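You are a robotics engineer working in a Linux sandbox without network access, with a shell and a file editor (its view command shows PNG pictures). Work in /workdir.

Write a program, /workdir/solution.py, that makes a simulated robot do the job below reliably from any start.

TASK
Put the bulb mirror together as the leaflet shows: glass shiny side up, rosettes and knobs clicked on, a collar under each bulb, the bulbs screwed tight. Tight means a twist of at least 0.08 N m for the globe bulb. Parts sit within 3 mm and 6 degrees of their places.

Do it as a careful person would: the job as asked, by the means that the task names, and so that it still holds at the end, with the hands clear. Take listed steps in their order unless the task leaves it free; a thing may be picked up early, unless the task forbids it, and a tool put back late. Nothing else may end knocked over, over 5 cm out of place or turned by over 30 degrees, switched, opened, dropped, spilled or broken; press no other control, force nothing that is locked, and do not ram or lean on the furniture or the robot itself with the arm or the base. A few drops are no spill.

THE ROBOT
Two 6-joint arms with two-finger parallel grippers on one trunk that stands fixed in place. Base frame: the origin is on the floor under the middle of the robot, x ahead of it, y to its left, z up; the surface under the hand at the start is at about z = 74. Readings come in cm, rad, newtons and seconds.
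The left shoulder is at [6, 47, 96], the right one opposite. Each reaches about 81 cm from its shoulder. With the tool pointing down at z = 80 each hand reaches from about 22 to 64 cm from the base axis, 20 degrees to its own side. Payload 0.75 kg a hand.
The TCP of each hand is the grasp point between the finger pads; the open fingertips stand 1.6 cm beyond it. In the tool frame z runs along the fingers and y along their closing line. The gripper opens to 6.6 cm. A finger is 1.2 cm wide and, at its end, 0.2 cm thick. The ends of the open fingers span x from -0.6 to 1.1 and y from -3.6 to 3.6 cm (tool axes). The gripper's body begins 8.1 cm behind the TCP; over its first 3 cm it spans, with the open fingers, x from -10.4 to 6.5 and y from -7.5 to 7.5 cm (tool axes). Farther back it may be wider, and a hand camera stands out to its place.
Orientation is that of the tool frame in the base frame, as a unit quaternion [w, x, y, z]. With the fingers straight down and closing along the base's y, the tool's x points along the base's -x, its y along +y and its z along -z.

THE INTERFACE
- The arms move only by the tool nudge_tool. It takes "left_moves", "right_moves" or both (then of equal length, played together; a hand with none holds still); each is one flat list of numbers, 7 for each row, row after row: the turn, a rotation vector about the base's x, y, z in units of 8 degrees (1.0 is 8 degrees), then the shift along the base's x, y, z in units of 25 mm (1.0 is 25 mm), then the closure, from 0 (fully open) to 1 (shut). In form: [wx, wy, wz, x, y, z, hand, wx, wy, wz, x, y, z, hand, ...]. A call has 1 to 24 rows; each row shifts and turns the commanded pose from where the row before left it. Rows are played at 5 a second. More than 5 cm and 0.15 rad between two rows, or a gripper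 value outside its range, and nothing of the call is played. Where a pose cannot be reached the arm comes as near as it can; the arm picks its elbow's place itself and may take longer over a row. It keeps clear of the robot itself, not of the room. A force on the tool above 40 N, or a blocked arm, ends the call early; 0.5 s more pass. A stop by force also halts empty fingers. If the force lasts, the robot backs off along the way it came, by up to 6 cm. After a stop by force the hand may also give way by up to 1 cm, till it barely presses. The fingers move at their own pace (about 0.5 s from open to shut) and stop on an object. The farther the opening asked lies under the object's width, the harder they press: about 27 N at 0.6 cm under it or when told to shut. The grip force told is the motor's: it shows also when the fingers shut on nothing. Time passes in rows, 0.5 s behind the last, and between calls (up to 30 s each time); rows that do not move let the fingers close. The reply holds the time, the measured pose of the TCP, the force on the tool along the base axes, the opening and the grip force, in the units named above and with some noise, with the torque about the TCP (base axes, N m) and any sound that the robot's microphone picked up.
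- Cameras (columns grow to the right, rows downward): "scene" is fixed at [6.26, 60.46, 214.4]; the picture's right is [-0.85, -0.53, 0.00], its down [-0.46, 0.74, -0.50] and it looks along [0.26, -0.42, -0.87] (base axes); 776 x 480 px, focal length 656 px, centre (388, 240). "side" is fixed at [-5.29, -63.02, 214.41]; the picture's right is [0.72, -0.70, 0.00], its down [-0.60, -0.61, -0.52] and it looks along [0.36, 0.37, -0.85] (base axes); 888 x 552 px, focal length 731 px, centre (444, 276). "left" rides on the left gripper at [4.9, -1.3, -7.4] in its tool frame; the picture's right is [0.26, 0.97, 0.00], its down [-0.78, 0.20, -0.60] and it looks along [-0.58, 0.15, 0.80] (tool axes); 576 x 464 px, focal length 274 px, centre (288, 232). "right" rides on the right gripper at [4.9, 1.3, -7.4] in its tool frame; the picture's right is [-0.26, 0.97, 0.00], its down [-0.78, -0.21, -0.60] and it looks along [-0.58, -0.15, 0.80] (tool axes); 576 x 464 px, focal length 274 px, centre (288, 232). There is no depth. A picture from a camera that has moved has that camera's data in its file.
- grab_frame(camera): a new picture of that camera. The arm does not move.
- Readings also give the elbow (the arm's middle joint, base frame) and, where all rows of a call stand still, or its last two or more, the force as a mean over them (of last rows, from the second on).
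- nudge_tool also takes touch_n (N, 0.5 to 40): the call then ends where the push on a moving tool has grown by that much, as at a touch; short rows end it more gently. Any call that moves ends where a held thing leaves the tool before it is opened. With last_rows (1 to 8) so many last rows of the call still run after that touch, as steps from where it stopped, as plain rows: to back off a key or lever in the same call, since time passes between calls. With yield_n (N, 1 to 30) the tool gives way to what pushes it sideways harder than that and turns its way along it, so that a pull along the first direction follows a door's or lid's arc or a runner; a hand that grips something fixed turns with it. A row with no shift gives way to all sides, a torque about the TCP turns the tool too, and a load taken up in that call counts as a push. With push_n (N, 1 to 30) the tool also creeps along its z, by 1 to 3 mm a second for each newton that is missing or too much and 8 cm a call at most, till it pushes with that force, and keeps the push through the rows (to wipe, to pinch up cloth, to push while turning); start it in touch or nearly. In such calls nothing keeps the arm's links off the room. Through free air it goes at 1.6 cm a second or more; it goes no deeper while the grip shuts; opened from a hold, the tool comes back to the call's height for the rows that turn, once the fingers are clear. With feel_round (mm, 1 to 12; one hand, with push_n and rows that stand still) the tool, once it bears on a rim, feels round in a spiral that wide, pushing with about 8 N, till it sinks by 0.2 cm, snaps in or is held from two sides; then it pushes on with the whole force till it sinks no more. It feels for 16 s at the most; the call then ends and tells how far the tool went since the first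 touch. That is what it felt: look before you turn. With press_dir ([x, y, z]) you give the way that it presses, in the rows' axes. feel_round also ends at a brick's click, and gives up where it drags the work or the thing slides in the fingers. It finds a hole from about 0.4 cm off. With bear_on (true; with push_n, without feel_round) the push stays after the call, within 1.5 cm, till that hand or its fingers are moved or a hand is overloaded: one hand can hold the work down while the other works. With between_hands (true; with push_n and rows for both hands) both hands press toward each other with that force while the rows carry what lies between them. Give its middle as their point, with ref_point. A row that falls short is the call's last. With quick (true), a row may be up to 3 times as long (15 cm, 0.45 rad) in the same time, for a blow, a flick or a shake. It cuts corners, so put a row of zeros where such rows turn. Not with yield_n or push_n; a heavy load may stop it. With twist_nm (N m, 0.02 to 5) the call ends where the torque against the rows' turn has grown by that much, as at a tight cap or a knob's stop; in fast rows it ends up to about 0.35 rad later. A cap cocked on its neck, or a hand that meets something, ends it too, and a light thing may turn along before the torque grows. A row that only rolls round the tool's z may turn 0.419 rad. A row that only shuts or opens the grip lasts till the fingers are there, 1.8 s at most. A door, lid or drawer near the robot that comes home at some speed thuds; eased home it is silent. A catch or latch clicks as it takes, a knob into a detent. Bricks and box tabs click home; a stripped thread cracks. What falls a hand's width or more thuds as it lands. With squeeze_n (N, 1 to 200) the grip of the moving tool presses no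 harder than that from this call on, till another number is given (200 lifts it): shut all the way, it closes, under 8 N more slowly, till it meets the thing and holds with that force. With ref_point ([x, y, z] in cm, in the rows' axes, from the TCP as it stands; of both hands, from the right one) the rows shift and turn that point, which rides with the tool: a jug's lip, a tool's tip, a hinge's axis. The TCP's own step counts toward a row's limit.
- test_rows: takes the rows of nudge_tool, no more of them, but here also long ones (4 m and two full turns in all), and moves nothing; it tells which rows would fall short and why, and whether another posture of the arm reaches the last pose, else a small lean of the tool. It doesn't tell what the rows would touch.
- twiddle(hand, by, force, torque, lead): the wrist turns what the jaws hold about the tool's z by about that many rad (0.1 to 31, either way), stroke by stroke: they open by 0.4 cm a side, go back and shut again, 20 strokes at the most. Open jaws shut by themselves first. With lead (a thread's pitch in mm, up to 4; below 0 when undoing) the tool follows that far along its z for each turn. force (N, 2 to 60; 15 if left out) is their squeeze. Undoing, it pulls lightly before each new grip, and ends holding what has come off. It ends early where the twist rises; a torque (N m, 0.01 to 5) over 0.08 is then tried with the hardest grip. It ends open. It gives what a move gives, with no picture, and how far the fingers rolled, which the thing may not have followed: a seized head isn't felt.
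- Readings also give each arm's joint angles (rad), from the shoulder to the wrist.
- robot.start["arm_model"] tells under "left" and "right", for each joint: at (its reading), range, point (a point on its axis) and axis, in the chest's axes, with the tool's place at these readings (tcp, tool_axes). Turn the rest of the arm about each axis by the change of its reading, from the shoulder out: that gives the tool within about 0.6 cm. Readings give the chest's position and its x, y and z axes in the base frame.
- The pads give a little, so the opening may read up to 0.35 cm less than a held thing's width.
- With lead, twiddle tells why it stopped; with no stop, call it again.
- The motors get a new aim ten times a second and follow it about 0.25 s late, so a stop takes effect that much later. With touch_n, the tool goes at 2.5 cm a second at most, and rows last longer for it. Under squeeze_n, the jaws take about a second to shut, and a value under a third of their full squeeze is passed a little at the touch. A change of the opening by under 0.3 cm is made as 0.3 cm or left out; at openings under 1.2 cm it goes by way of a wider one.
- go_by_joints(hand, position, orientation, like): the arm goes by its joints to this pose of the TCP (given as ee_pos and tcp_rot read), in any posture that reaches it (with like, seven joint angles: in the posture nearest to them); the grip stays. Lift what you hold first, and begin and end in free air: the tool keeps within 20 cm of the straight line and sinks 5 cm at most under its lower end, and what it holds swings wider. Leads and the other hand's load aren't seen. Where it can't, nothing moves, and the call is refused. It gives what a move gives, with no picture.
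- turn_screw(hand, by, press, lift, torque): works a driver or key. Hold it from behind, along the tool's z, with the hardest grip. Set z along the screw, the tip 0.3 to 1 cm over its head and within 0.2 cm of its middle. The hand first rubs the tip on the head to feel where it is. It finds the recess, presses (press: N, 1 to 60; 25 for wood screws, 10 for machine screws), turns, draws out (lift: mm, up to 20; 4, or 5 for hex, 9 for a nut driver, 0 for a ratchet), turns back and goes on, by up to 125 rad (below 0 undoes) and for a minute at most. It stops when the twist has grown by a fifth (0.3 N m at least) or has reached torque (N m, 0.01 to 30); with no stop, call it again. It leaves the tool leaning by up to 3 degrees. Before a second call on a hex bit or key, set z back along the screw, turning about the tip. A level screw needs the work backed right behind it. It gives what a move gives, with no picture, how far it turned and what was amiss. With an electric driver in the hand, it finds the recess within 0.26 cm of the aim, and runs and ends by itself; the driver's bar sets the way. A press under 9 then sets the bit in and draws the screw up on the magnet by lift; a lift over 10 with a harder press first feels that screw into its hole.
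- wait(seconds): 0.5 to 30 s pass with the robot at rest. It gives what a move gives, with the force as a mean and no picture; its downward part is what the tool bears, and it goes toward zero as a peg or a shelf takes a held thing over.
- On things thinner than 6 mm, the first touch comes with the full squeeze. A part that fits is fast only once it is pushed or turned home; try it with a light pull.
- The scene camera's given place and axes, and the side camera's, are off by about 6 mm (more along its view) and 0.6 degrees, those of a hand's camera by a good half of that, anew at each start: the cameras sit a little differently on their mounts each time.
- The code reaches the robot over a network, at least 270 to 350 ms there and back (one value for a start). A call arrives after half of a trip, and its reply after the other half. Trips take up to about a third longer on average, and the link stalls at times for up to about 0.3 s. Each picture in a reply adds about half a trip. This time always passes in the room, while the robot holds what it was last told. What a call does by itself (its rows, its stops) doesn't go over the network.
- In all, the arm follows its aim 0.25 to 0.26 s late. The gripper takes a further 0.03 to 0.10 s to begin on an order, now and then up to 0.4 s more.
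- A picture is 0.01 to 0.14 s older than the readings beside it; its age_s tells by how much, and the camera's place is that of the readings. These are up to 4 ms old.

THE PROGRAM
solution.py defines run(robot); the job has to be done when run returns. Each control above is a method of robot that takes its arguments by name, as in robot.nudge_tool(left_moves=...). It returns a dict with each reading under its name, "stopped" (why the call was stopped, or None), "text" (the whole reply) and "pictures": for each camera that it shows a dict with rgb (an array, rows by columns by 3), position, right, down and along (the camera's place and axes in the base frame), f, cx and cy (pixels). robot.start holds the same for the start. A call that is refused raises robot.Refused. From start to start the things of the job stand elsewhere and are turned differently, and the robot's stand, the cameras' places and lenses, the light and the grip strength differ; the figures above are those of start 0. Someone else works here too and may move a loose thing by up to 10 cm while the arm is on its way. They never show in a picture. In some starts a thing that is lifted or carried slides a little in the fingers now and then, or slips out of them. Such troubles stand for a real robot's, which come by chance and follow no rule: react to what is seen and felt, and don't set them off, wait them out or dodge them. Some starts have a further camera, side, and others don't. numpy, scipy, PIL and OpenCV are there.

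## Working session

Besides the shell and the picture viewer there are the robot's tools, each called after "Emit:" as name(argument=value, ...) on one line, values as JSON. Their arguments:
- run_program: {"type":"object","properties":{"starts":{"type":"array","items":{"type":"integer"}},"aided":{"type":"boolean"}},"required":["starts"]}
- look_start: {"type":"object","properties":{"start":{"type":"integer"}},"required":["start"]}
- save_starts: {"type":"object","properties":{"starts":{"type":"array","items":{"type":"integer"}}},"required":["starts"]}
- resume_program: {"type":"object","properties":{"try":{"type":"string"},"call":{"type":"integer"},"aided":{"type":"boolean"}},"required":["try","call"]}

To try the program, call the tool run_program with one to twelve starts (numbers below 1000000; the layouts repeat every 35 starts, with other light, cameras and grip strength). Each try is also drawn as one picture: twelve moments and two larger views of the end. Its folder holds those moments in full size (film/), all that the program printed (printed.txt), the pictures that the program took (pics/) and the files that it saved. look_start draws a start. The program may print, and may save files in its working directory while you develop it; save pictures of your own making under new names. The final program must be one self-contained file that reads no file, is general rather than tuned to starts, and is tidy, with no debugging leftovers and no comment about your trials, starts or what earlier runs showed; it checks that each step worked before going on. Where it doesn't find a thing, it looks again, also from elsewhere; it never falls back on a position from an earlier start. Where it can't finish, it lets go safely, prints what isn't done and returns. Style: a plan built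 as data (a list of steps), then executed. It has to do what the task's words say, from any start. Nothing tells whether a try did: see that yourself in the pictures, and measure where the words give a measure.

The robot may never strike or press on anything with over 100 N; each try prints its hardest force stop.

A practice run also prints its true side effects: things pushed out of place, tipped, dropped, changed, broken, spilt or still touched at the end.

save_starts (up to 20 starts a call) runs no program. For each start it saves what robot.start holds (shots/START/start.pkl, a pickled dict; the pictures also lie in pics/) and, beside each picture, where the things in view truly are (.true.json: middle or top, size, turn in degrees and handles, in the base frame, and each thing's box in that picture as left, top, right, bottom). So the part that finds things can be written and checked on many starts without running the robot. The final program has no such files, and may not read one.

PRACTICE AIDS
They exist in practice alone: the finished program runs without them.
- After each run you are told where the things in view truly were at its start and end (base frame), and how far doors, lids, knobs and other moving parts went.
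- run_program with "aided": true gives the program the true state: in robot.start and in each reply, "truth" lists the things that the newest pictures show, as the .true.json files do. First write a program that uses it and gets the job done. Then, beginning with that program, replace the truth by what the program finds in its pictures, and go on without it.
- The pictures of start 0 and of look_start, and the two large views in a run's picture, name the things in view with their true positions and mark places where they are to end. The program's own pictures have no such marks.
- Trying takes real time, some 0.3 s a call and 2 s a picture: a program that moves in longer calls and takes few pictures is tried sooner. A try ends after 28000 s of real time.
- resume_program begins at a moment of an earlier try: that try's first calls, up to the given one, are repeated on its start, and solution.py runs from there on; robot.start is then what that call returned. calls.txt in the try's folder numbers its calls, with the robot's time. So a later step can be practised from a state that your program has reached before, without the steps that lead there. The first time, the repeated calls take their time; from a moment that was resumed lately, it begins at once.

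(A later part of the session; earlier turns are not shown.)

Emit:
run_program(starts=[910,913,917,921,923,928,934,939], aided=true)

```text
start 910: the program ran to its end; ended at 1041 s after 442 calls; force stops 0; side effects: none; picture: runs/060_start910/film.png
truly, at the start (base frame, cm): bulb mirror frame middle [45.3, -5.1, 76.8], turned -90.0 degrees; square looking glass middle [51.3, 26.0, 76.8], turned -91.0 degrees; bulb collar middle [37.4, -28.8, 75.9], turned -65.0 degrees; bulb collar middle [40.8, -37.5, 75.9], turned -90.0 degrees; bulb collar middle [42.6, -44.1, 75.9], turned -21.0 degrees; bulb collar middle [28.5, -28.8, 75.6], turned 130.0 degrees; bulb collar middle [29.6, -37.5, 75.9], turned 6.0 degrees; bulb collar middle [32.3, -45.0, 75.9], turned 160.0 degrees; globe bulb middle [52.6, -30.1, 76.5], turned -165.0 degrees; globe bulb middle [64.8, -34.4, 75.7], turned -179.0 degrees; globe bulb middle [62.7, -48.1, 76.0], turned 160.0 degrees; globe bulb middle [46.4, -27.2, 76.2], turned -97.0 degrees; globe bulb middle [49.8, -37.5, 78.6], turned -90.0 degrees; globe bulb middle [49.8, -44.1, 78.6], turned -90.0 degrees; corner rosette middle [35.3, 35.7, 75.5], turned -165.0 degrees; corner rosette middle [33.7, 28.3, 75.5], turned -169.0 degrees
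truly, at the end (base frame, cm): bulb mirror frame middle [45.3, -5.1, 76.8], turned -90.0 degrees; square looking glass middle [51.3, 26.0, 76.8], turned -91.0 degrees; bulb collar middle [37.4, -28.8, 75.9], turned -65.0 degrees; bulb collar middle [37.8, -7.9, 79.2], turned 124.0 degrees; bulb collar middle [42.6, -44.1, 75.9], turned -21.0 degrees; bulb collar middle [28.5, -28.8, 75.6], turned 130.0 degrees; bulb collar middle [29.6, -37.5, 75.9], turned 6.0 degrees; bulb collar middle [44.7, -2.1, 79.2], turned -136.0 degrees; globe bulb middle [52.6, -30.1, 76.5], turned -165.0 degrees; globe bulb middle [64.8, -34.4, 75.7], turned -179.0 degrees; globe bulb middle [62.7, -48.1, 76.0], turned 160.0 degrees; globe bulb middle [46.4, -27.2, 76.2], turned -95.0 degrees; globe bulb middle [49.8, -37.5, 78.6], turned -90.0 degrees; globe bulb middle [49.8, -44.1, 78.6], turned -90.0 degrees; corner rosette middle [35.3, 35.7, 75.5], turned -165.0 degrees; corner rosette middle [33.7, 28.3, 75.5], turned -169.0 degrees
@100 blinded
@108 on edge [44.7 -4.4 79.2] t90 a160 m0.77 [([44.6, -4.7, 79.2], 90)]
@125 on edge [36.7 -5.3 79.2] t90 a-164 m0.77 [([36.7, -5.4, 79.2], 90), ([44.6, -4.7, 79.2], 90)]
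@155 set the collar at (11.0, 14.8): the collar is no longer where it was
@200 laid flat [36.9 -5.4 79.2] t91 a16 m0.95 -> [40.  -4.5 78. ] m0.77
@215 laid flat [44.7 -4.7 79.2] t92 a159 m0.89 -> [47.7 -5.7 77.9] m0.77
@226 laid flat [40.3 -5.4 79.1] t90 a1 m0.87 -> [43.6 -5.2 77.8] m0.77
@237 laid flat [48.4 -6.3 79.2] t89 a-24 m0.86 -> [45.4 -5.  78.3] m0.77
@252 laid flat [45.3 -4.9 79.2] t90 a-24 m0.78 -> [48.3 -6.1 78. ] m0.77
@265 laid flat [48.4 -6.5 79.2] t89 a-36 m0.85 -> [45.7 -4.6 78.3] m0.77
@279 laid flat [45.9 -4.8 79.1] t89 a-36 m0.86 -> [43.2 -2.9 78.3] m0.77
@293 laid flat [43.6 -2.6 79.1] t89 a-29 m0.94 -> [46.5 -4.  77.9] m0.77
@293 set the collar at (11.0, 14.8): the collar does not get to its place
@339 laid flat [41.3 -5.9 79.2] t90 a27 m0.93 -> [38.6 -7.3 77.8] m0.77
@351 laid flat [46.4 -4.2 79.1] t92 a144 m0.84 -> [43.8 -2.2 77.9] m0.77
@364 laid flat [43.9 -2.4 79.1] t90 a-35 m0.99 -> [46.6 -4.2 77.9] m0.77
@378 laid flat [46.7 -4.4 79.1] t90 a-35 m0.97 -> [44.  -2.5 78.3] m0.77
@391 laid flat [43.9 -2.4 79.1] t89 a-35 m0.98 -> [46.7 -4.2 77.9] m0.77
@406 laid flat [46.7 -4.7 79.1] t90 a-46 m0.98 -> [44.4 -2.3 78.3] m0.77
@421 laid flat [44.5 -2.3 79.1] t89 a-45 m0.98 -> [46.8 -4.5 78.1] m0.77
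@436 laid flat [47.2 -4.3 79.1] t89 a-34 m0.98 -> [44.6 -2.4 78.3] m0.77
@436 set the collar at (11.0, 14.8): the collar does not get to its place
@442 left [14, 15, 16, 17] cpu 90

start 913: the program ran to its end; ended at 1384 s after 620 calls; force stops 0; side effects: none; picture: runs/060_start913/film.png
truly, at the start (base frame, cm): bulb mirror frame middle [47.6, 8.6, 76.8], turned -91.0 degrees; square looking glass middle [56.9, 41.7, 76.8], turned -90.0 degrees; bulb collar middle [45.8, -15.9, 75.9], turned -90.0 degrees; bulb collar middle [45.8, -22.5, 75.9], turned -90.0 degrees; bulb collar middle [45.8, -29.1, 75.9], turned -90.0 degrees; bulb collar middle [35.2, -14.0, 75.9], turned 41.0 degrees; bulb collar middle [38.8, -22.5, 75.9], turned -90.0 degrees; bulb collar middle [33.7, -32.0, 75.6], turned 130.0 degrees; globe bulb middle [61.8, -15.9, 78.6], turned -90.0 degrees; globe bulb middle [72.1, -12.9, 75.7], turned -22.0 degrees; globe bulb middle [66.4, -34.9, 75.7], turned -61.0 degrees; globe bulb middle [54.8, -15.9, 78.6], turned -90.0 degrees; globe bulb middle [51.2, -21.0, 76.5], turned 116.0 degrees; globe bulb middle [44.2, -34.4, 75.7], turned 122.0 degrees; corner rosette middle [43.8, 49.7, 75.5], turned -90.0 degrees; corner rosette middle [43.8, 44.4, 75.5], turned -90.0 degrees
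truly, at the end (base frame, cm): bulb mirror frame middle [47.6, 8.6, 76.8], turned -91.0 degrees; square looking glass middle [56.9, 41.7, 76.8], turned -90.0 degrees; bulb collar middle [45.8, -15.9, 75.9], turned -90.0 degrees; bulb collar middle [45.8, -22.5, 75.9], turned -90.0 degrees; bulb collar middle [54.1, 6.5, 79.2], turned -48.0 degrees; bulb collar middle [34.9, -13.8, 75.9], turned 41.0 degrees; bulb collar middle [38.9, -14.5, 76.8], turned 39.0 degrees; bulb collar middle [33.7, -32.0, 75.6], turned 130.0 degrees; globe bulb middle [61.8, -15.9, 78.6], turned -90.0 degrees; globe bulb middle [72.1, -12.9, 75.7], turned -22.0 degrees; globe bulb middle [66.4, -34.9, 75.7], turned -61.0 degrees; globe bulb middle [54.8, -15.9, 78.6], turned -90.0 degrees; globe bulb middle [51.2, -21.0, 76.5], turned 115.0 degrees; globe bulb middle [44.2, -34.4, 75.7], turned 122.0 degrees; corner rosette middle [43.8, 49.7, 75.5], turned -90.0 degrees; corner rosette middle [43.8, 44.4, 75.5], turned -90.0 degrees
@193 blinded
@202 on edge [ 41.  -19.   76.9] t90 a156 m0.77 [([40.6, -18.3, 76.8], 90)]
@219 on edge [50.8  4.4 79.1] t90 a-155 m0.77 [([50.1, 4.8, 79.2], 90), ([40.6, -18.3, 76.8], 90)]
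@255 laid flat [50.7  4.5 79.2] t91 a-155 m0.93 -> [53.6  5.8 78.1] m0.77
@269 laid flat [ 41.1 -18.5  76.8] t90 a-24 m0.87 -> [ 38.1 -17.2  75.6] m0.77
@281 laid flat [ 37.8 -16.8  76.7] t90 a147 m0.82 -> [ 40.4 -18.4  75.9] m0.77
@292 laid flat [ 40.2 -18.7  76.7] t89 a-47 m0.93 -> [ 38.  -16.3  75.8] m0.77
@303 laid flat [ 38.1 -16.1  76.6] t90 a-50 m0.84 -> [ 40.2 -18.6  75.6] m0.77
@314 laid flat [ 40.7 -18.4  76.7] t90 a-40 m0.92 -> [ 38.1 -16.3  75.6] m0.77
@326 laid flat [ 38.2 -16.   76.6] t91 a129 m0.82 -> [ 40.2 -18.6  75.8] m0.77
@339 laid flat [ 40.8 -18.4  76.7] t89 a-40 m0.92 -> [ 38.3 -16.3  75.7] m0.77
@339 set the collar at (11.0, 14.8): the collar does not get to its place
@397 laid flat [53.9  5.9 79.2] t90 a28 m0.91 -> [51.1  4.4 78.2] m0.77
@411 laid flat [51.8  4.1 79.1] t89 a40 m0.89 -> [49.3  2.  78.2] m0.77
@426 laid flat [49.9  1.8 79.1] t90 a50 m0.97 -> [51.9  4.1 78.1] m0.77
@438 laid flat [ 38.5 -15.9  76.8] t91 a128 m0.78 -> [ 40.5 -18.6  75.8] m0.77
@449 laid flat [ 40.6 -18.6  76.7] t90 a-50 m0.94 -> [ 38.5 -16.1  75.6] m0.77
@461 laid flat [ 38.4 -15.8  76.7] t91 a-51 m0.84 -> [ 40.5 -18.4  75.7] m0.77
@473 laid flat [ 41.  -18.   76.6] t89 a-40 m0.89 -> [ 38.5 -15.9  75.7] m0.77
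@486 laid flat [ 38.6 -15.5  76.6] t90 a-51 m0.83 -> [ 40.6 -18.   75.7] m0.77
@486 set the collar at (11.0, 14.8): the collar does not get to its place
@532 laid flat [52.2  3.8 79.2] t90 a41 m0.93 -> [54.6  5.8 78.1] m0.77
@544 laid flat [ 41.2 -17.9  76.8] t90 a-40 m0.87 -> [ 38.7 -15.8  75.6] m0.77
@555 laid flat [ 38.8 -15.5  76.5] t91 a131 m0.79 -> [ 40.9 -18.   75.8] m0.77
@568 laid flat [ 41.3 -17.9  76.6] t92 a-41 m0.88 -> [ 38.9 -15.8  75.6] m0.77
@579 laid flat [ 39.  -15.2  76.6] t90 a-51 m0.88 -> [ 41.1 -17.7  75.6] m0.77
@591 laid flat [ 41.7 -17.5  76.6] t90 a-43 m0.87 -> [ 39.3 -15.3  75.6] m0.77
@602 laid flat [ 39.5 -15.   76.6] t89 a128 m0.91 -> [ 41.4 -17.6  75.8] m0.77
@614 laid flat [ 41.6 -17.5  76.6] t90 a-49 m0.88 -> [ 39.5 -15.1  75.7] m0.77
@614 set the collar at (11.0, 14.8): the collar does not get to its place
@620 left [14, 15, 16, 17] cpu 129

start 917: the program ran to its end; ended at 703 s after 335 calls; force stops 0; side effects: none; picture: runs/060_start917/film.png
truly, at the start (base frame, cm): bulb mirror frame middle [47.6, 14.0, 76.8], turned -93.0 degrees; square looking glass middle [50.5, 46.3, 76.8], turned -90.0 degrees; bulb collar middle [40.5, -9.5, 75.9], turned 93.0 degrees; bulb collar middle [38.6, -17.5, 75.9], turned -87.0 degrees; bulb collar middle [39.0, -24.1, 75.9], turned -87.0 degrees; bulb collar middle [30.0, -10.0, 75.9], turned 35.0 degrees; bulb collar middle [31.7, -18.0, 75.9], turned -87.0 degrees; bulb collar middle [32.1, -24.5, 75.9], turned -87.0 degrees; globe bulb middle [54.2, -10.0, 78.6], turned -87.0 degrees; globe bulb middle [63.3, -12.5, 75.7], turned -142.0 degrees; globe bulb middle [60.6, -31.5, 75.7], turned 58.0 degrees; globe bulb middle [47.2, -10.4, 78.6], turned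 -87.0 degrees; globe bulb middle [47.6, -17.0, 78.6], turned -87.0 degrees; globe bulb middle [48.0, -23.6, 78.6], turned -87.0 degrees; corner rosette middle [34.4, 55.1, 75.5], turned -157.0 degrees; corner rosette middle [33.5, 48.6, 75.5], turned 81.0 degrees
truly, at the end (base frame, cm): bulb mirror frame middle [47.6, 14.0, 76.8], turned -93.0 degrees; square looking glass middle [50.5, 46.3, 76.8], turned -90.0 degrees; bulb collar middle [49.3, -0.9, 78.3], turned 113.0 degrees; bulb collar middle [57.8, -1.5, 78.3], turned -26.0 degrees; bulb collar middle [51.0, 28.5, 78.3], turned -18.0 degrees; bulb collar middle [53.2, 12.0, 79.2], turned -44.0 degrees; bulb collar middle [59.5, 28.1, 78.3], turned -59.0 degrees; bulb collar middle [59.0, 28.7, 81.4], turned 88.0 degrees; globe bulb middle [54.2, -10.0, 78.6], turned -87.0 degrees; globe bulb middle [63.3, -12.5, 75.7], turned -142.0 degrees; globe bulb middle [60.6, -31.5, 75.7], turned 58.0 degrees; globe bulb middle [47.2, -10.4, 78.6], turned -87.0 degrees; globe bulb middle [47.6, -17.0, 78.6], turned -87.0 degrees; globe bulb middle [48.0, -23.6, 78.6], turned -87.0 degrees; corner rosette middle [34.4, 55.1, 75.5], turned -157.0 degrees; corner rosette middle [33.5, 48.6, 75.5], turned 81.0 degrees
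@92 blinded
@101 on edge [47.6  8.  79.2] t90 a-157 m0.77 [([47.3, 8.1, 79.2], 90)]
@119 on edge [ 32.  -11.9  78.5] t91 a133 m0.77 [([47.3, 8.1, 79.2], 90), ([32.5, -11.1, 78.8], 71)]
@196 laid flat [47.5  7.9 79.2] t90 a23 m0.90 -> [50.5  9.1 78. ] m0.77
@209 laid flat [50.9  9.7 79.1] t90 a36 m0.83 -> [53.5 11.4 78. ] m0.77
@335 left [] cpu 68

start 921: the program ran to its end; ended at 1248 s after 527 calls; force stops 0; side effects: none; picture: runs/060_start921/film.png
truly, at the start (base frame, cm): bulb mirror frame middle [55.0, 4.3, 76.8], turned -90.0 degrees; square looking glass middle [60.5, 36.3, 76.8], turned -90.0 degrees; bulb collar middle [48.7, -22.4, 75.9], turned 91.0 degrees; bulb collar middle [50.0, -28.1, 75.9], turned -88.0 degrees; bulb collar middle [50.3, -34.7, 75.9], turned -88.0 degrees; bulb collar middle [42.8, -21.8, 75.9], turned -88.0 degrees; bulb collar middle [43.0, -28.4, 75.9], turned -88.0 degrees; bulb collar middle [41.8, -34.4, 75.9], turned 6.0 degrees; globe bulb middle [64.3, -31.5, 77.1], turned 129.0 degrees; globe bulb middle [73.5, -20.9, 75.7], turned 162.0 degrees; globe bulb middle [77.2, -31.8, 75.7], turned -44.0 degrees; globe bulb middle [58.8, -21.2, 78.6], turned -88.0 degrees; globe bulb middle [59.0, -27.8, 78.6], turned -88.0 degrees; globe bulb middle [59.3, -34.4, 78.6], turned -88.0 degrees; corner rosette middle [46.1, 44.8, 75.5], turned -9.0 degrees; corner rosette middle [47.4, 38.9, 75.5], turned -90.0 degrees
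truly, at the end (base frame, cm): bulb mirror frame middle [53.5, 3.3, 76.8], turned -95.0 degrees; square looking glass middle [60.5, 36.3, 76.8], turned -90.0 degrees; bulb collar middle [44.0, 3.2, 79.2], turned -140.0 degrees; bulb collar middle [50.0, -28.1, 75.9], turned -88.0 degrees; bulb collar middle [50.3, -34.7, 75.9], turned -88.0 degrees; bulb collar middle [42.8, -21.8, 75.9], turned -88.0 degrees; bulb collar middle [43.0, -28.4, 75.9], turned -88.0 degrees; bulb collar middle [53.6, 1.3, 79.2], turned 151.0 degrees; globe bulb middle [64.3, -31.5, 77.1], turned 129.0 degrees; globe bulb middle [73.5, -20.9, 75.7], turned 162.0 degrees; globe bulb middle [77.2, -31.8, 75.7], turned -44.0 degrees; globe bulb middle [58.8, -21.2, 78.6], turned -88.0 degrees; globe bulb middle [59.0, -27.8, 78.6], turned -88.0 degrees; globe bulb middle [59.3, -34.4, 78.6], turned -88.0 degrees; corner rosette middle [46.1, 44.8, 75.5], turned -9.0 degrees; corner rosette middle [47.4, 38.9, 75.5], turned -90.0 degrees
@104 blinded
@113 on edge [51.9 -1.9 79.2] t90 a-90 m0.77 [([51.1, -1.8, 79.2], 90)]
@131 on edge [46.1  0.5 79.3] t90 a162 m0.77 [([45.9, 0.9, 79.2], 90), ([51.1, -1.8, 79.2], 90)]
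@167 laid flat [46.1  0.7 79.2] t92 a161 m0.91 -> [43.1  1.7 78.1] m0.77
@178 laid flat [51.3 -1.9 79.2] t92 a-90 m0.89 -> [51.3  1.3 78.1] m0.77
@191 laid flat [51.7  1.7 79. ] t91 a81 m0.92 -> [52.2  4.8 78. ] m0.77
@203 laid flat [52.5  4.6 79.2] t91 a63 m0.88 -> [51.1  1.7 78.2] m0.77
@218 laid flat [51.1  1.6 79. ] t91 a59 m0.96 -> [52.7  4.2 78. ] m0.77
@231 laid flat [53.2  4.1 79.2] t91 a49 m0.90 -> [51.   1.7 78.3] m0.77
@245 laid flat [51.3  1.7 79.1] t90 a48 m0.93 -> [53.5  3.9 78. ] m0.77
@256 laid flat [43.4  2.1 79.1] t90 a-30 m0.88 -> [46.1  0.4 78. ] m0.77
@256 set the collar at (11.0, 14.8): the collar does not get to its place
@301 laid flat [46.5  0.  79.2] t91 a139 m0.89 -> [44.1  2.1 78.2] m0.77
@314 laid flat [53.6  4.2 79.1] t92 a-131 m0.87 -> [51.5  1.7 78.1] m0.77
@328 laid flat [51.6  1.6 79.1] t90 a52 m0.95 -> [53.6  4.  78.1] m0.77
@340 laid flat [54.1  3.8 79.2] t93 a39 m0.91 -> [51.5  2.  78.5] m0.77
@354 laid flat [52.   1.9 79.1] t90 a43 m0.92 -> [54.4  3.9 78.1] m0.77
@367 laid flat [54.7  3.8 79.1] t92 a-140 m0.86 -> [52.2  1.8 78.1] m0.77
@380 laid flat [52.4  1.8 79.1] t90 a42 m0.93 -> [54.9  3.8 78. ] m0.77
@392 laid flat [55.1  3.8 79.2] t92 a-138 m0.85 -> [52.8  1.8 78.1] m0.77
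@392 set the collar at (11.0, 14.8): the collar does not get to its place
@438 laid flat [53.   1.3 79.2] t92 a52 m0.91 -> [55.1  3.8 78.1] m0.77
@450 laid flat [55.5  3.8 79.2] t91 a48 m0.88 -> [53.1  1.6 78.4] m0.77
@461 laid flat [44.2  2.6 79.2] t91 a132 m0.88 -> [46.3  0.2 78.1] m0.77
@473 laid flat [46.2  0.2 79.1] t91 a130 m0.82 -> [44.2  2.6 78. ] m0.77
@485 laid flat [43.9  3.1 79.1] t91 a-47 m0.84 -> [46.   0.6 78.2] m0.77
@497 laid flat [46.3  0.4 79.1] t90 a-51 m0.84 -> [44.2  2.9 78.2] m0.77
@509 laid flat [44.2  3.1 79.1] t91 a-50 m0.85 -> [46.2  0.6 78.2] m0.77
@521 laid flat [46.5  0.2 79.1] t91 a-50 m0.79 -> [44.3  2.6 78.2] m0.77
@521 set the collar at (11.0, 14.8): the collar does not get to its place
@527 left [14, 15, 16, 17] cpu 106

start 923: the program ran to its end; ended at 315 s after 162 calls; force stops 0; side effects: none; picture: runs/060_start923/film.png
truly, at the start (base frame, cm): bulb mirror frame middle [45.0, -5.7, 76.8], turned -90.0 degrees; square looking glass middle [53.8, 27.0, 76.8], turned -91.0 degrees; bulb collar middle [41.5, -28.1, 75.9], turned 113.0 degrees; bulb collar middle [40.8, -37.5, 75.9], turned -90.0 degrees; bulb collar middle [39.4, -43.9, 75.9], turned 134.0 degrees; bulb collar middle [33.8, -30.9, 75.9], turned -90.0 degrees; bulb collar middle [33.8, -37.5, 75.9], turned -90.0 degrees; bulb collar middle [30.9, -48.3, 75.7], turned -41.0 degrees; globe bulb middle [56.8, -30.9, 78.6], turned -90.0 degrees; globe bulb middle [68.1, -48.5, 75.7], turned -28.0 degrees; globe bulb middle [71.3, -44.6, 75.7], turned 142.0 degrees; globe bulb middle [49.8, -30.9, 78.6], turned -90.0 degrees; globe bulb middle [49.8, -37.5, 78.6], turned -90.0 degrees; globe bulb middle [49.8, -44.1, 78.6], turned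 -90.0 degrees; corner rosette middle [40.9, 35.2, 75.5], turned -91.0 degrees; corner rosette middle [40.8, 29.9, 75.5], turned -91.0 degrees
truly, at the end (base frame, cm): bulb mirror frame middle [45.0, -5.7, 76.8], turned -90.0 degrees; square looking glass middle [53.8, 27.0, 76.8], turned -91.0 degrees; bulb collar middle [41.5, -28.1, 75.9], turned 113.0 degrees; bulb collar middle [40.8, -37.5, 75.9], turned -90.0 degrees; bulb collar middle [39.4, -43.9, 75.9], turned 134.0 degrees; bulb collar middle [33.8, -30.9, 75.9], turned -90.0 degrees; bulb collar middle [32.2, -43.3, 76.8], turned 54.0 degrees; bulb collar middle [40.0, -7.6, 79.2], turned -111.0 degrees; globe bulb middle [56.8, -30.9, 78.6], turned -90.0 degrees; globe bulb middle [68.1, -48.5, 75.7], turned -28.0 degrees; globe bulb middle [71.3, -44.6, 75.7], turned 142.0 degrees; globe bulb middle [49.8, -30.9, 78.6], turned -90.0 degrees; globe bulb middle [49.8, -37.5, 78.6], turned -90.0 degrees; globe bulb middle [49.8, -44.1, 78.6], turned -90.0 degrees; corner rosette middle [40.9, 35.2, 75.5], turned -91.0 degrees; corner rosette middle [40.8, 29.9, 75.5], turned -91.0 degrees
@89 blinded
@98 on edge [40.4 -7.2 79.3] t90 a159 m0.77 [([40.0, -7.6, 79.2], 90)]
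@111 !!  [" row 2 (row 2: the arm would meet the robot's body; short by 0.8 cm and "]
@112 !!  [" row 2 (row 2: the arm would meet the robot's body; short by 0.5 cm and "]
@115 !!  [" row 1 (row 1: the arm would meet the robot's body; short by 0.7 cm and "]
@118 !!  [" row 2 (row 2: the arm would meet the robot's body; short by 1.1 cm and "]
@121 !!  [" row 1 (row 1: the arm would meet the robot's body; short by 0.6 cm and "]
@122 edge failed the right hand does not come clear
@126 !!  [" row 1 (row 1: the arm would meet the robot's body; short by 0.6 cm and "]
@129 !!  [" row 2 (row 2: the arm would meet the robot's body; short by 0.9 cm and "]
@130 !!  [" row 1 (row 1: the arm would meet the robot's body; short by 0.6 cm and "]
@132 !!  [" row 1 (row 1: the arm would meet the robot's body; short by 0.7 cm and "]
@133 !!  [" row 1 (row 1: the arm would meet the robot's body; short by 0.6 cm and "]
@133 edge: the right hand does not come clear
@137 !!  [" row 1 (row 1: the arm would meet the robot's body; short by 0.6 cm and "]
@140 !!  [" row 2 (row 2: the arm would meet the robot's body; short by 0.9 cm and "]
@141 !!  [" row 1 (row 1: the arm would meet the robot's body; short by 0.5 cm and "]
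@143 !!  [" row 1 (row 1: the arm would meet the robot's body; short by 0.6 cm and "]
@144 edge: the right hand does not come clear
@148 !!  [" row 1 (row 1: the arm would meet the robot's body; short by 0.4 cm and "]
@151 !!  [" row 2 (row 2: the arm would meet the robot's body; short by 1.1 cm and "]
@154 !!  [" row 1 (row 1: the arm would meet the robot's body; short by 0.7 cm and "]
@155 edge: the right hand does not come clear
@162 left [13, 14, 15, 16, 17] cpu 28

start 928: the program ran to its end; ended at 1062 s after 488 calls; force stops 0; side effects: none; picture: runs/060_start928/film.png
truly, at the start (base frame, cm): bulb mirror frame middle [41.0, 15.4, 76.8], turned -89.0 degrees; square looking glass middle [50.1, 46.6, 76.8], turned -88.0 degrees; bulb collar middle [38.9, -7.7, 75.9], turned 70.0 degrees; bulb collar middle [40.4, -16.5, 75.9], turned -88.0 degrees; bulb collar middle [40.6, -23.1, 75.9], turned -88.0 degrees; bulb collar middle [28.9, -7.1, 75.7], turned -72.0 degrees; bulb collar middle [33.4, -16.7, 75.9], turned -88.0 degrees; bulb collar middle [31.9, -27.8, 75.7], turned 29.0 degrees; globe bulb middle [69.8, -14.1, 75.7], turned -20.0 degrees; globe bulb middle [56.4, -16.1, 78.6], turned -88.0 degrees; globe bulb middle [65.3, -26.1, 75.7], turned -149.0 degrees; globe bulb middle [49.2, -9.7, 78.6], turned -88.0 degrees; globe bulb middle [49.4, -16.3, 78.6], turned -88.0 degrees; globe bulb middle [49.5, -22.9, 78.6], turned -88.0 degrees; corner rosette middle [36.7, 54.1, 75.5], turned -88.0 degrees; corner rosette middle [36.9, 48.8, 75.5], turned -88.0 degrees
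truly, at the end (base frame, cm): bulb mirror frame middle [41.0, 15.4, 76.8], turned -89.0 degrees; square looking glass middle [50.1, 46.6, 76.8], turned -88.0 degrees; bulb collar middle [38.9, -7.7, 75.9], turned 70.0 degrees; bulb collar middle [40.4, -16.4, 75.9], turned -90.0 degrees; bulb collar middle [38.4, -20.3, 76.8], turned -141.0 degrees; bulb collar middle [28.9, -7.1, 75.7], turned -71.0 degrees; bulb collar middle [33.4, -16.7, 75.9], turned -88.0 degrees; bulb collar middle [42.9, 12.9, 79.2], turned -39.0 degrees; globe bulb middle [69.8, -14.1, 75.7], turned -20.0 degrees; globe bulb middle [56.4, -16.1, 78.6], turned -88.0 degrees; globe bulb middle [65.3, -26.1, 75.7], turned -149.0 degrees; globe bulb middle [49.2, -9.7, 78.6], turned -88.0 degrees; globe bulb middle [49.4, -16.3, 78.6], turned -88.0 degrees; globe bulb middle [49.5, -22.9, 78.6], turned -88.0 degrees; corner rosette middle [36.7, 54.1, 75.5], turned -88.0 degrees; corner rosette middle [36.9, 48.8, 75.5], turned -88.0 degrees
@89 blinded
@98 on edge [40.6 10.3 79.3] t90 a-154 m0.77 [([39.6, 11.0, 79.2], 90)]
@114 on edge [ 39.7 -24.3  76.8] t90 a141 m0.77 [([38.9, -24.3, 76.8], 90), ([39.6, 11.0, 79.2], 90)]
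@148 laid flat [ 39.5 -24.4  76.6] t91 a-39 m0.96 -> [ 36.9 -22.4  75.6] m0.77
@160 laid flat [ 37.1 -21.9  76.7] t90 a-50 m0.92 -> [ 39.2 -24.4  75.6] m0.77
@172 laid flat [ 39.4 -24.7  76.7] t90 a-50 m0.97 -> [ 37.3 -22.3  75.6] m0.77
@184 laid flat [ 37.6 -21.7  76.6] t90 a120 m0.90 -> [ 39.1 -24.6  75.7] m0.77
@195 laid flat [ 39.6 -24.4  76.7] t90 a-50 m0.97 -> [ 37.4 -21.9  75.7] m0.77
@206 laid flat [ 37.7 -21.5  76.6] t91 a120 m0.91 -> [ 39.2 -24.3  75.8] m0.77
@217 laid flat [ 39.7 -24.2  76.7] t91 a-49 m0.97 -> [ 37.5 -21.7  75.7] m0.77
@229 laid flat [40.3 10.9 79.2] t91 a27 m0.89 -> [43.2 12.3 78. ] m0.77
@229 set the collar at (11.0, 14.8): the collar does not get to its place
@273 laid flat [ 37.7 -21.1  76.7] t90 a-61 m0.92 -> [ 39.3 -24.   75.6] m0.77
@285 laid flat [ 39.8 -23.9  76.6] t90 a130 m0.95 -> [ 37.8 -21.5  75.6] m0.77
@297 laid flat [43.2 12.9 79.2] t90 a39 m0.90 -> [45.7 14.9 78. ] m0.77
@309 laid flat [ 37.7 -21.   76.7] t90 a-60 m0.87 -> [ 39.4 -23.9  75.6] m0.77
@321 laid flat [ 40.  -23.9  76.6] t91 a130 m0.97 -> [ 37.9 -21.4  75.6] m0.77
@333 laid flat [ 38.2 -20.7  76.6] t91 a-61 m0.85 -> [ 39.7 -23.6  75.6] m0.77
@345 laid flat [ 40.  -23.8  76.6] t90 a-60 m0.93 -> [ 38.3 -21.1  75.8] m0.77
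@356 laid flat [ 38.3 -20.8  76.7] t91 a-60 m0.88 -> [ 39.9 -23.7  75.6] m0.77
@356 set the collar at (11.0, 14.8): the collar does not get to its place
@401 laid flat [ 40.5 -23.7  76.6] t90 a-51 m0.95 -> [ 38.3 -21.2  75.6] m0.77
@412 laid flat [ 38.6 -20.8  76.6] t91 a-61 m0.88 -> [ 40.2 -23.6  75.6] m0.77
@423 laid flat [ 40.7 -23.6  76.6] t91 a130 m0.97 -> [ 38.7 -21.2  75.5] m0.77
@436 laid flat [45.6 15.5 79.2] t92 a51 m0.88 -> [43.5 13.  78.3] m0.77
@448 laid flat [ 38.7 -20.6  76.6] t90 a-61 m0.83 -> [ 40.3 -23.4  75.6] m0.77
@459 laid flat [ 40.9 -23.3  76.6] t90 a131 m0.96 -> [ 38.8 -20.9  75.6] m0.77
@470 laid flat [ 39.  -20.4  76.6] t90 a-61 m0.85 -> [ 40.5 -23.3  75.6] m0.77
@482 laid flat [ 41.3 -23.3  76.6] t91 a130 m0.96 -> [ 39.1 -20.8  75.4] m0.77
@482 set the collar at (11.0, 14.8): the collar does not get to its place
@488 left [14, 15, 16, 17] cpu 94

start 934: the program ran to its end; ended at 1470 s after 605 calls; force stops 0; side effects: none; picture: runs/060_start934/film.png
truly, at the start (base frame, cm): bulb mirror frame middle [43.5, 4.8, 76.8], turned -88.0 degrees; square looking glass middle [50.5, 36.3, 76.8], turned -90.0 degrees; bulb collar middle [43.6, -19.6, 75.9], turned 111.0 degrees; bulb collar middle [40.8, -27.5, 75.9], turned -90.0 degrees; bulb collar middle [40.8, -34.1, 75.9], turned -90.0 degrees; bulb collar middle [37.6, -19.4, 75.9], turned 93.0 degrees; bulb collar middle [33.8, -27.5, 75.9], turned -90.0 degrees; bulb collar middle [28.6, -33.9, 75.7], turned -153.0 degrees; globe bulb middle [69.7, -26.9, 75.7], turned -26.0 degrees; globe bulb middle [58.1, -15.4, 75.7], turned 91.0 degrees; globe bulb middle [63.4, -27.1, 75.7], turned -1.0 degrees; globe bulb middle [49.8, -20.9, 78.6], turned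 -90.0 degrees; globe bulb middle [44.8, -28.4, 76.5], turned 162.0 degrees; globe bulb middle [51.9, -43.1, 75.7], turned -98.0 degrees; corner rosette middle [29.9, 38.4, 75.5], turned -153.0 degrees; corner rosette middle [38.9, 45.6, 75.5], turned 114.0 degrees
truly, at the end (base frame, cm): bulb mirror frame middle [43.5, 4.8, 76.8], turned -88.0 degrees; square looking glass middle [50.5, 36.3, 76.8], turned -90.0 degrees; bulb collar middle [43.6, -19.6, 75.9], turned 111.0 degrees; bulb collar middle [40.8, -27.5, 75.9], turned -90.0 degrees; bulb collar middle [26.3, -36.8, 75.1], turned 180.0 degrees; bulb collar middle [37.6, -19.4, 75.9], turned 93.0 degrees; bulb collar middle [33.8, -27.5, 75.9], turned -90.0 degrees; bulb collar middle [45.4, 4.2, 79.2], turned -54.0 degrees; globe bulb middle [69.7, -26.9, 75.7], turned -26.0 degrees; globe bulb middle [58.1, -15.4, 75.7], turned 91.0 degrees; globe bulb middle [63.4, -27.1, 75.7], turned -1.0 degrees; globe bulb middle [49.8, -20.9, 78.6], turned -90.0 degrees; globe bulb middle [44.8, -28.4, 76.5], turned 162.0 degrees; globe bulb middle [51.9, -43.1, 75.7], turned -98.0 degrees; corner rosette middle [29.9, 38.4, 75.5], turned -153.0 degrees; corner rosette middle [38.9, 45.6, 75.5], turned 114.0 degrees
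@177 blinded
@185 on edge [37.6  2.5 79.4] t90 a-162 m0.77 [([37.6, 2.6, 79.2], 90)]
@203 on edge [ 32.  -32.2  76.9] t90 a-121 m0.77 [([31.3, -31.6, 76.8], 90), ([37.6, 2.6, 79.2], 90)]
@238 laid flat [37.8  2.3 79.2] t92 a18 m0.96 -> [41.   3.2 77.9] m0.77
@251 laid flat [41.   3.9 79.1] t90 a30 m0.97 -> [44.   5.4 77.9] m0.77
@262 laid flat [44.1  5.9 79.2] t91 a-141 m0.88 -> [41.6  3.9 78. ] m0.77
@276 laid flat [41.7  3.7 79.1] t90 a43 m0.98 -> [44.1  5.8 77.9] m0.77
@287 laid flat [44.6  5.9 79.2] t92 a-142 m0.86 -> [42.1  3.9 77.9] m0.77
@301 laid flat [42.   4.1 79.1] t90 a33 m0.98 -> [44.8  5.7 77.8] m0.77
@312 laid flat [44.9  5.9 79.2] t92 a-142 m0.88 -> [42.5  3.9 78. ] m0.77
@326 laid flat [42.6  3.9 79.1] t90 a43 m0.98 -> [45.   6.  77.9] m0.77
@326 set the collar at (11.0, 14.8): the collar does not get to its place
@371 laid flat [45.3  5.9 79.2] t92 a-142 m0.91 -> [42.8  3.9 78. ] m0.77
@384 laid flat [42.5  4.1 79.1] t90 a33 m0.98 -> [45.3  5.7 77.9] m0.77
@396 laid flat [ 31.4 -31.9  76.7] t89 a-121 m0.89 -> [ 29.8 -34.6  75.7] m0.77
@408 laid flat [45.5  6.  79.2] t90 a38 m0.82 -> [43.   4.  78.3] m0.77
@422 laid flat [43.2  3.9 79.1] t89 a43 m0.98 -> [45.6  6.  78. ] m0.77
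@433 laid flat [46.   6.1 79.2] t90 a37 m0.84 -> [43.4  4.1 78.3] m0.77
@446 laid flat [43.7  4.1 79.1] t89 a44 m0.99 -> [46.1  6.1 77.9] m0.77
@457 laid flat [46.6  6.1 79.2] t92 a-142 m0.91 -> [44.1  4.1 78. ] m0.77
@457 set the collar at (11.0, 14.8): the collar does not get to its place
@502 laid flat [44.2  4.  79.2] t90 a43 m0.90 -> [41.9  1.8 78.3] m0.77
@517 laid flat [41.9  1.7 79.1] t89 a43 m0.97 -> [44.4  3.8 77.9] m0.77
@531 laid flat [44.8  4.  79.1] t90 a37 m0.98 -> [42.2  2.  78.3] m0.77
@545 laid flat [42.1  2.  79.1] t90 a36 m0.98 -> [44.8  3.7 77.9] m0.77
@558 laid flat [44.9  4.  79.1] t90 a38 m0.98 -> [42.3  1.9 78.3] m0.77
@571 laid flat [42.8  1.8 79.1] t90 a45 m0.98 -> [45.1  3.9 78. ] m0.77
@586 laid flat [45.3  4.3 79.1] t89 a45 m0.97 -> [43.   1.9 78.2] m0.77
@599 laid flat [43.   2.  79.1] t90 a45 m0.98 -> [45.4  4.1 78. ] m0.77
@599 set the collar at (11.0, 14.8): the collar does not get to its place
@605 left [14, 15, 16, 17] cpu 129

start 939: the program ran to its end; ended at 889 s after 385 calls; force stops 0; side effects: none; picture: runs/060_start939/film.png
truly, at the start (base frame, cm): bulb mirror frame middle [54.9, 9.9, 76.8], turned -86.0 degrees; square looking glass middle [60.8, 41.7, 76.8], turned -91.0 degrees; bulb collar middle [52.4, -14.8, 75.9], turned 130.0 degrees; bulb collar middle [50.8, -22.5, 75.9], turned -90.0 degrees; bulb collar middle [52.7, -33.5, 75.6], turned 134.0 degrees; bulb collar middle [45.8, -13.9, 75.9], turned -99.0 degrees; bulb collar middle [41.6, -20.7, 75.9], turned -161.0 degrees; bulb collar middle [39.9, -30.1, 75.9], turned 41.0 degrees; globe bulb middle [66.8, -15.9, 78.6], turned -90.0 degrees; globe bulb middle [68.9, -35.2, 75.7], turned 4.0 degrees; globe bulb middle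 [77.1, -29.9, 75.7], turned -73.0 degrees; globe bulb middle [59.8, -15.9, 78.6], turned -90.0 degrees; globe bulb middle [59.8, -22.5, 78.6], turned -90.0 degrees; globe bulb middle [59.8, -29.1, 78.6], turned -90.0 degrees; corner rosette middle [47.8, 49.8, 75.5], turned -91.0 degrees; corner rosette middle [47.7, 44.5, 75.5], turned -91.0 degrees
truly, at the end (base frame, cm): bulb mirror frame middle [51.9, 7.7, 76.8], turned -96.0 degrees; square looking glass middle [60.8, 41.7, 76.8], turned -91.0 degrees; bulb collar middle [52.4, -14.8, 75.9], turned 130.0 degrees; bulb collar middle [56.3, -18.3, 76.8], turned 131.0 degrees; bulb collar middle [52.0, 7.5, 79.2], turned 165.0 degrees; bulb collar middle [45.8, -13.9, 75.9], turned -99.0 degrees; bulb collar middle [41.6, -20.7, 75.9], turned -161.0 degrees; bulb collar middle [39.9, -30.1, 75.9], turned 41.0 degrees; globe bulb middle [66.8, -15.9, 78.6], turned -90.0 degrees; globe bulb middle [68.9, -35.2, 75.7], turned 4.0 degrees; globe bulb middle [77.1, -29.9, 75.7], turned -73.0 degrees; globe bulb middle [59.8, -15.9, 78.6], turned -90.0 degrees; globe bulb middle [59.8, -22.5, 78.6], turned -90.0 degrees; globe bulb middle [59.8, -29.1, 78.6], turned -90.0 degrees; corner rosette middle [47.8, 49.8, 75.5], turned -91.0 degrees; corner rosette middle [47.7, 44.5, 75.5], turned -91.0 degrees
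@191 blinded
@200 on edge [ 46.7 -30.4  76.8] t90 a-124 m0.77 [([47.0, -31.0, 76.8], 90)]
@216 on edge [50.4  4.6 79.2] t90 a-86 m0.77 [([46.2, -30.0, 76.8], 90), ([51.2, 4.1, 79.2], 90)]
@250 laid flat [ 46.3 -29.5  76.7] t90 a54 m0.96 -> [ 48.2 -26.8  75.7] m0.77
@256 set the collar at (11.0, 14.8): the collar is no longer where it was
@301 laid flat [ 48.5 -26.3  76.6] t90 a54 m0.96 -> [ 50.4 -23.7  75.6] m0.77
@312 laid flat [ 51.2 -23.5  76.6] t90 a40 m1.00 -> [ 53.7 -21.5  75.6] m0.77
@323 laid flat [ 53.5 -20.7  76.6] t90 a52 m0.95 -> [ 55.4 -18.1  75.6] m0.77
@327 set the collar at (11.0, 14.8): no hand can tip the collar over
@374 laid flat [50.9  4.7 79.2] t92 a94 m0.90 -> [50.8  7.9 78. ] m0.77
@379 set the collar at (11.0, 14.8): no hand can tip the collar over
@385 left [14, 15, 16, 17] cpu 94
```

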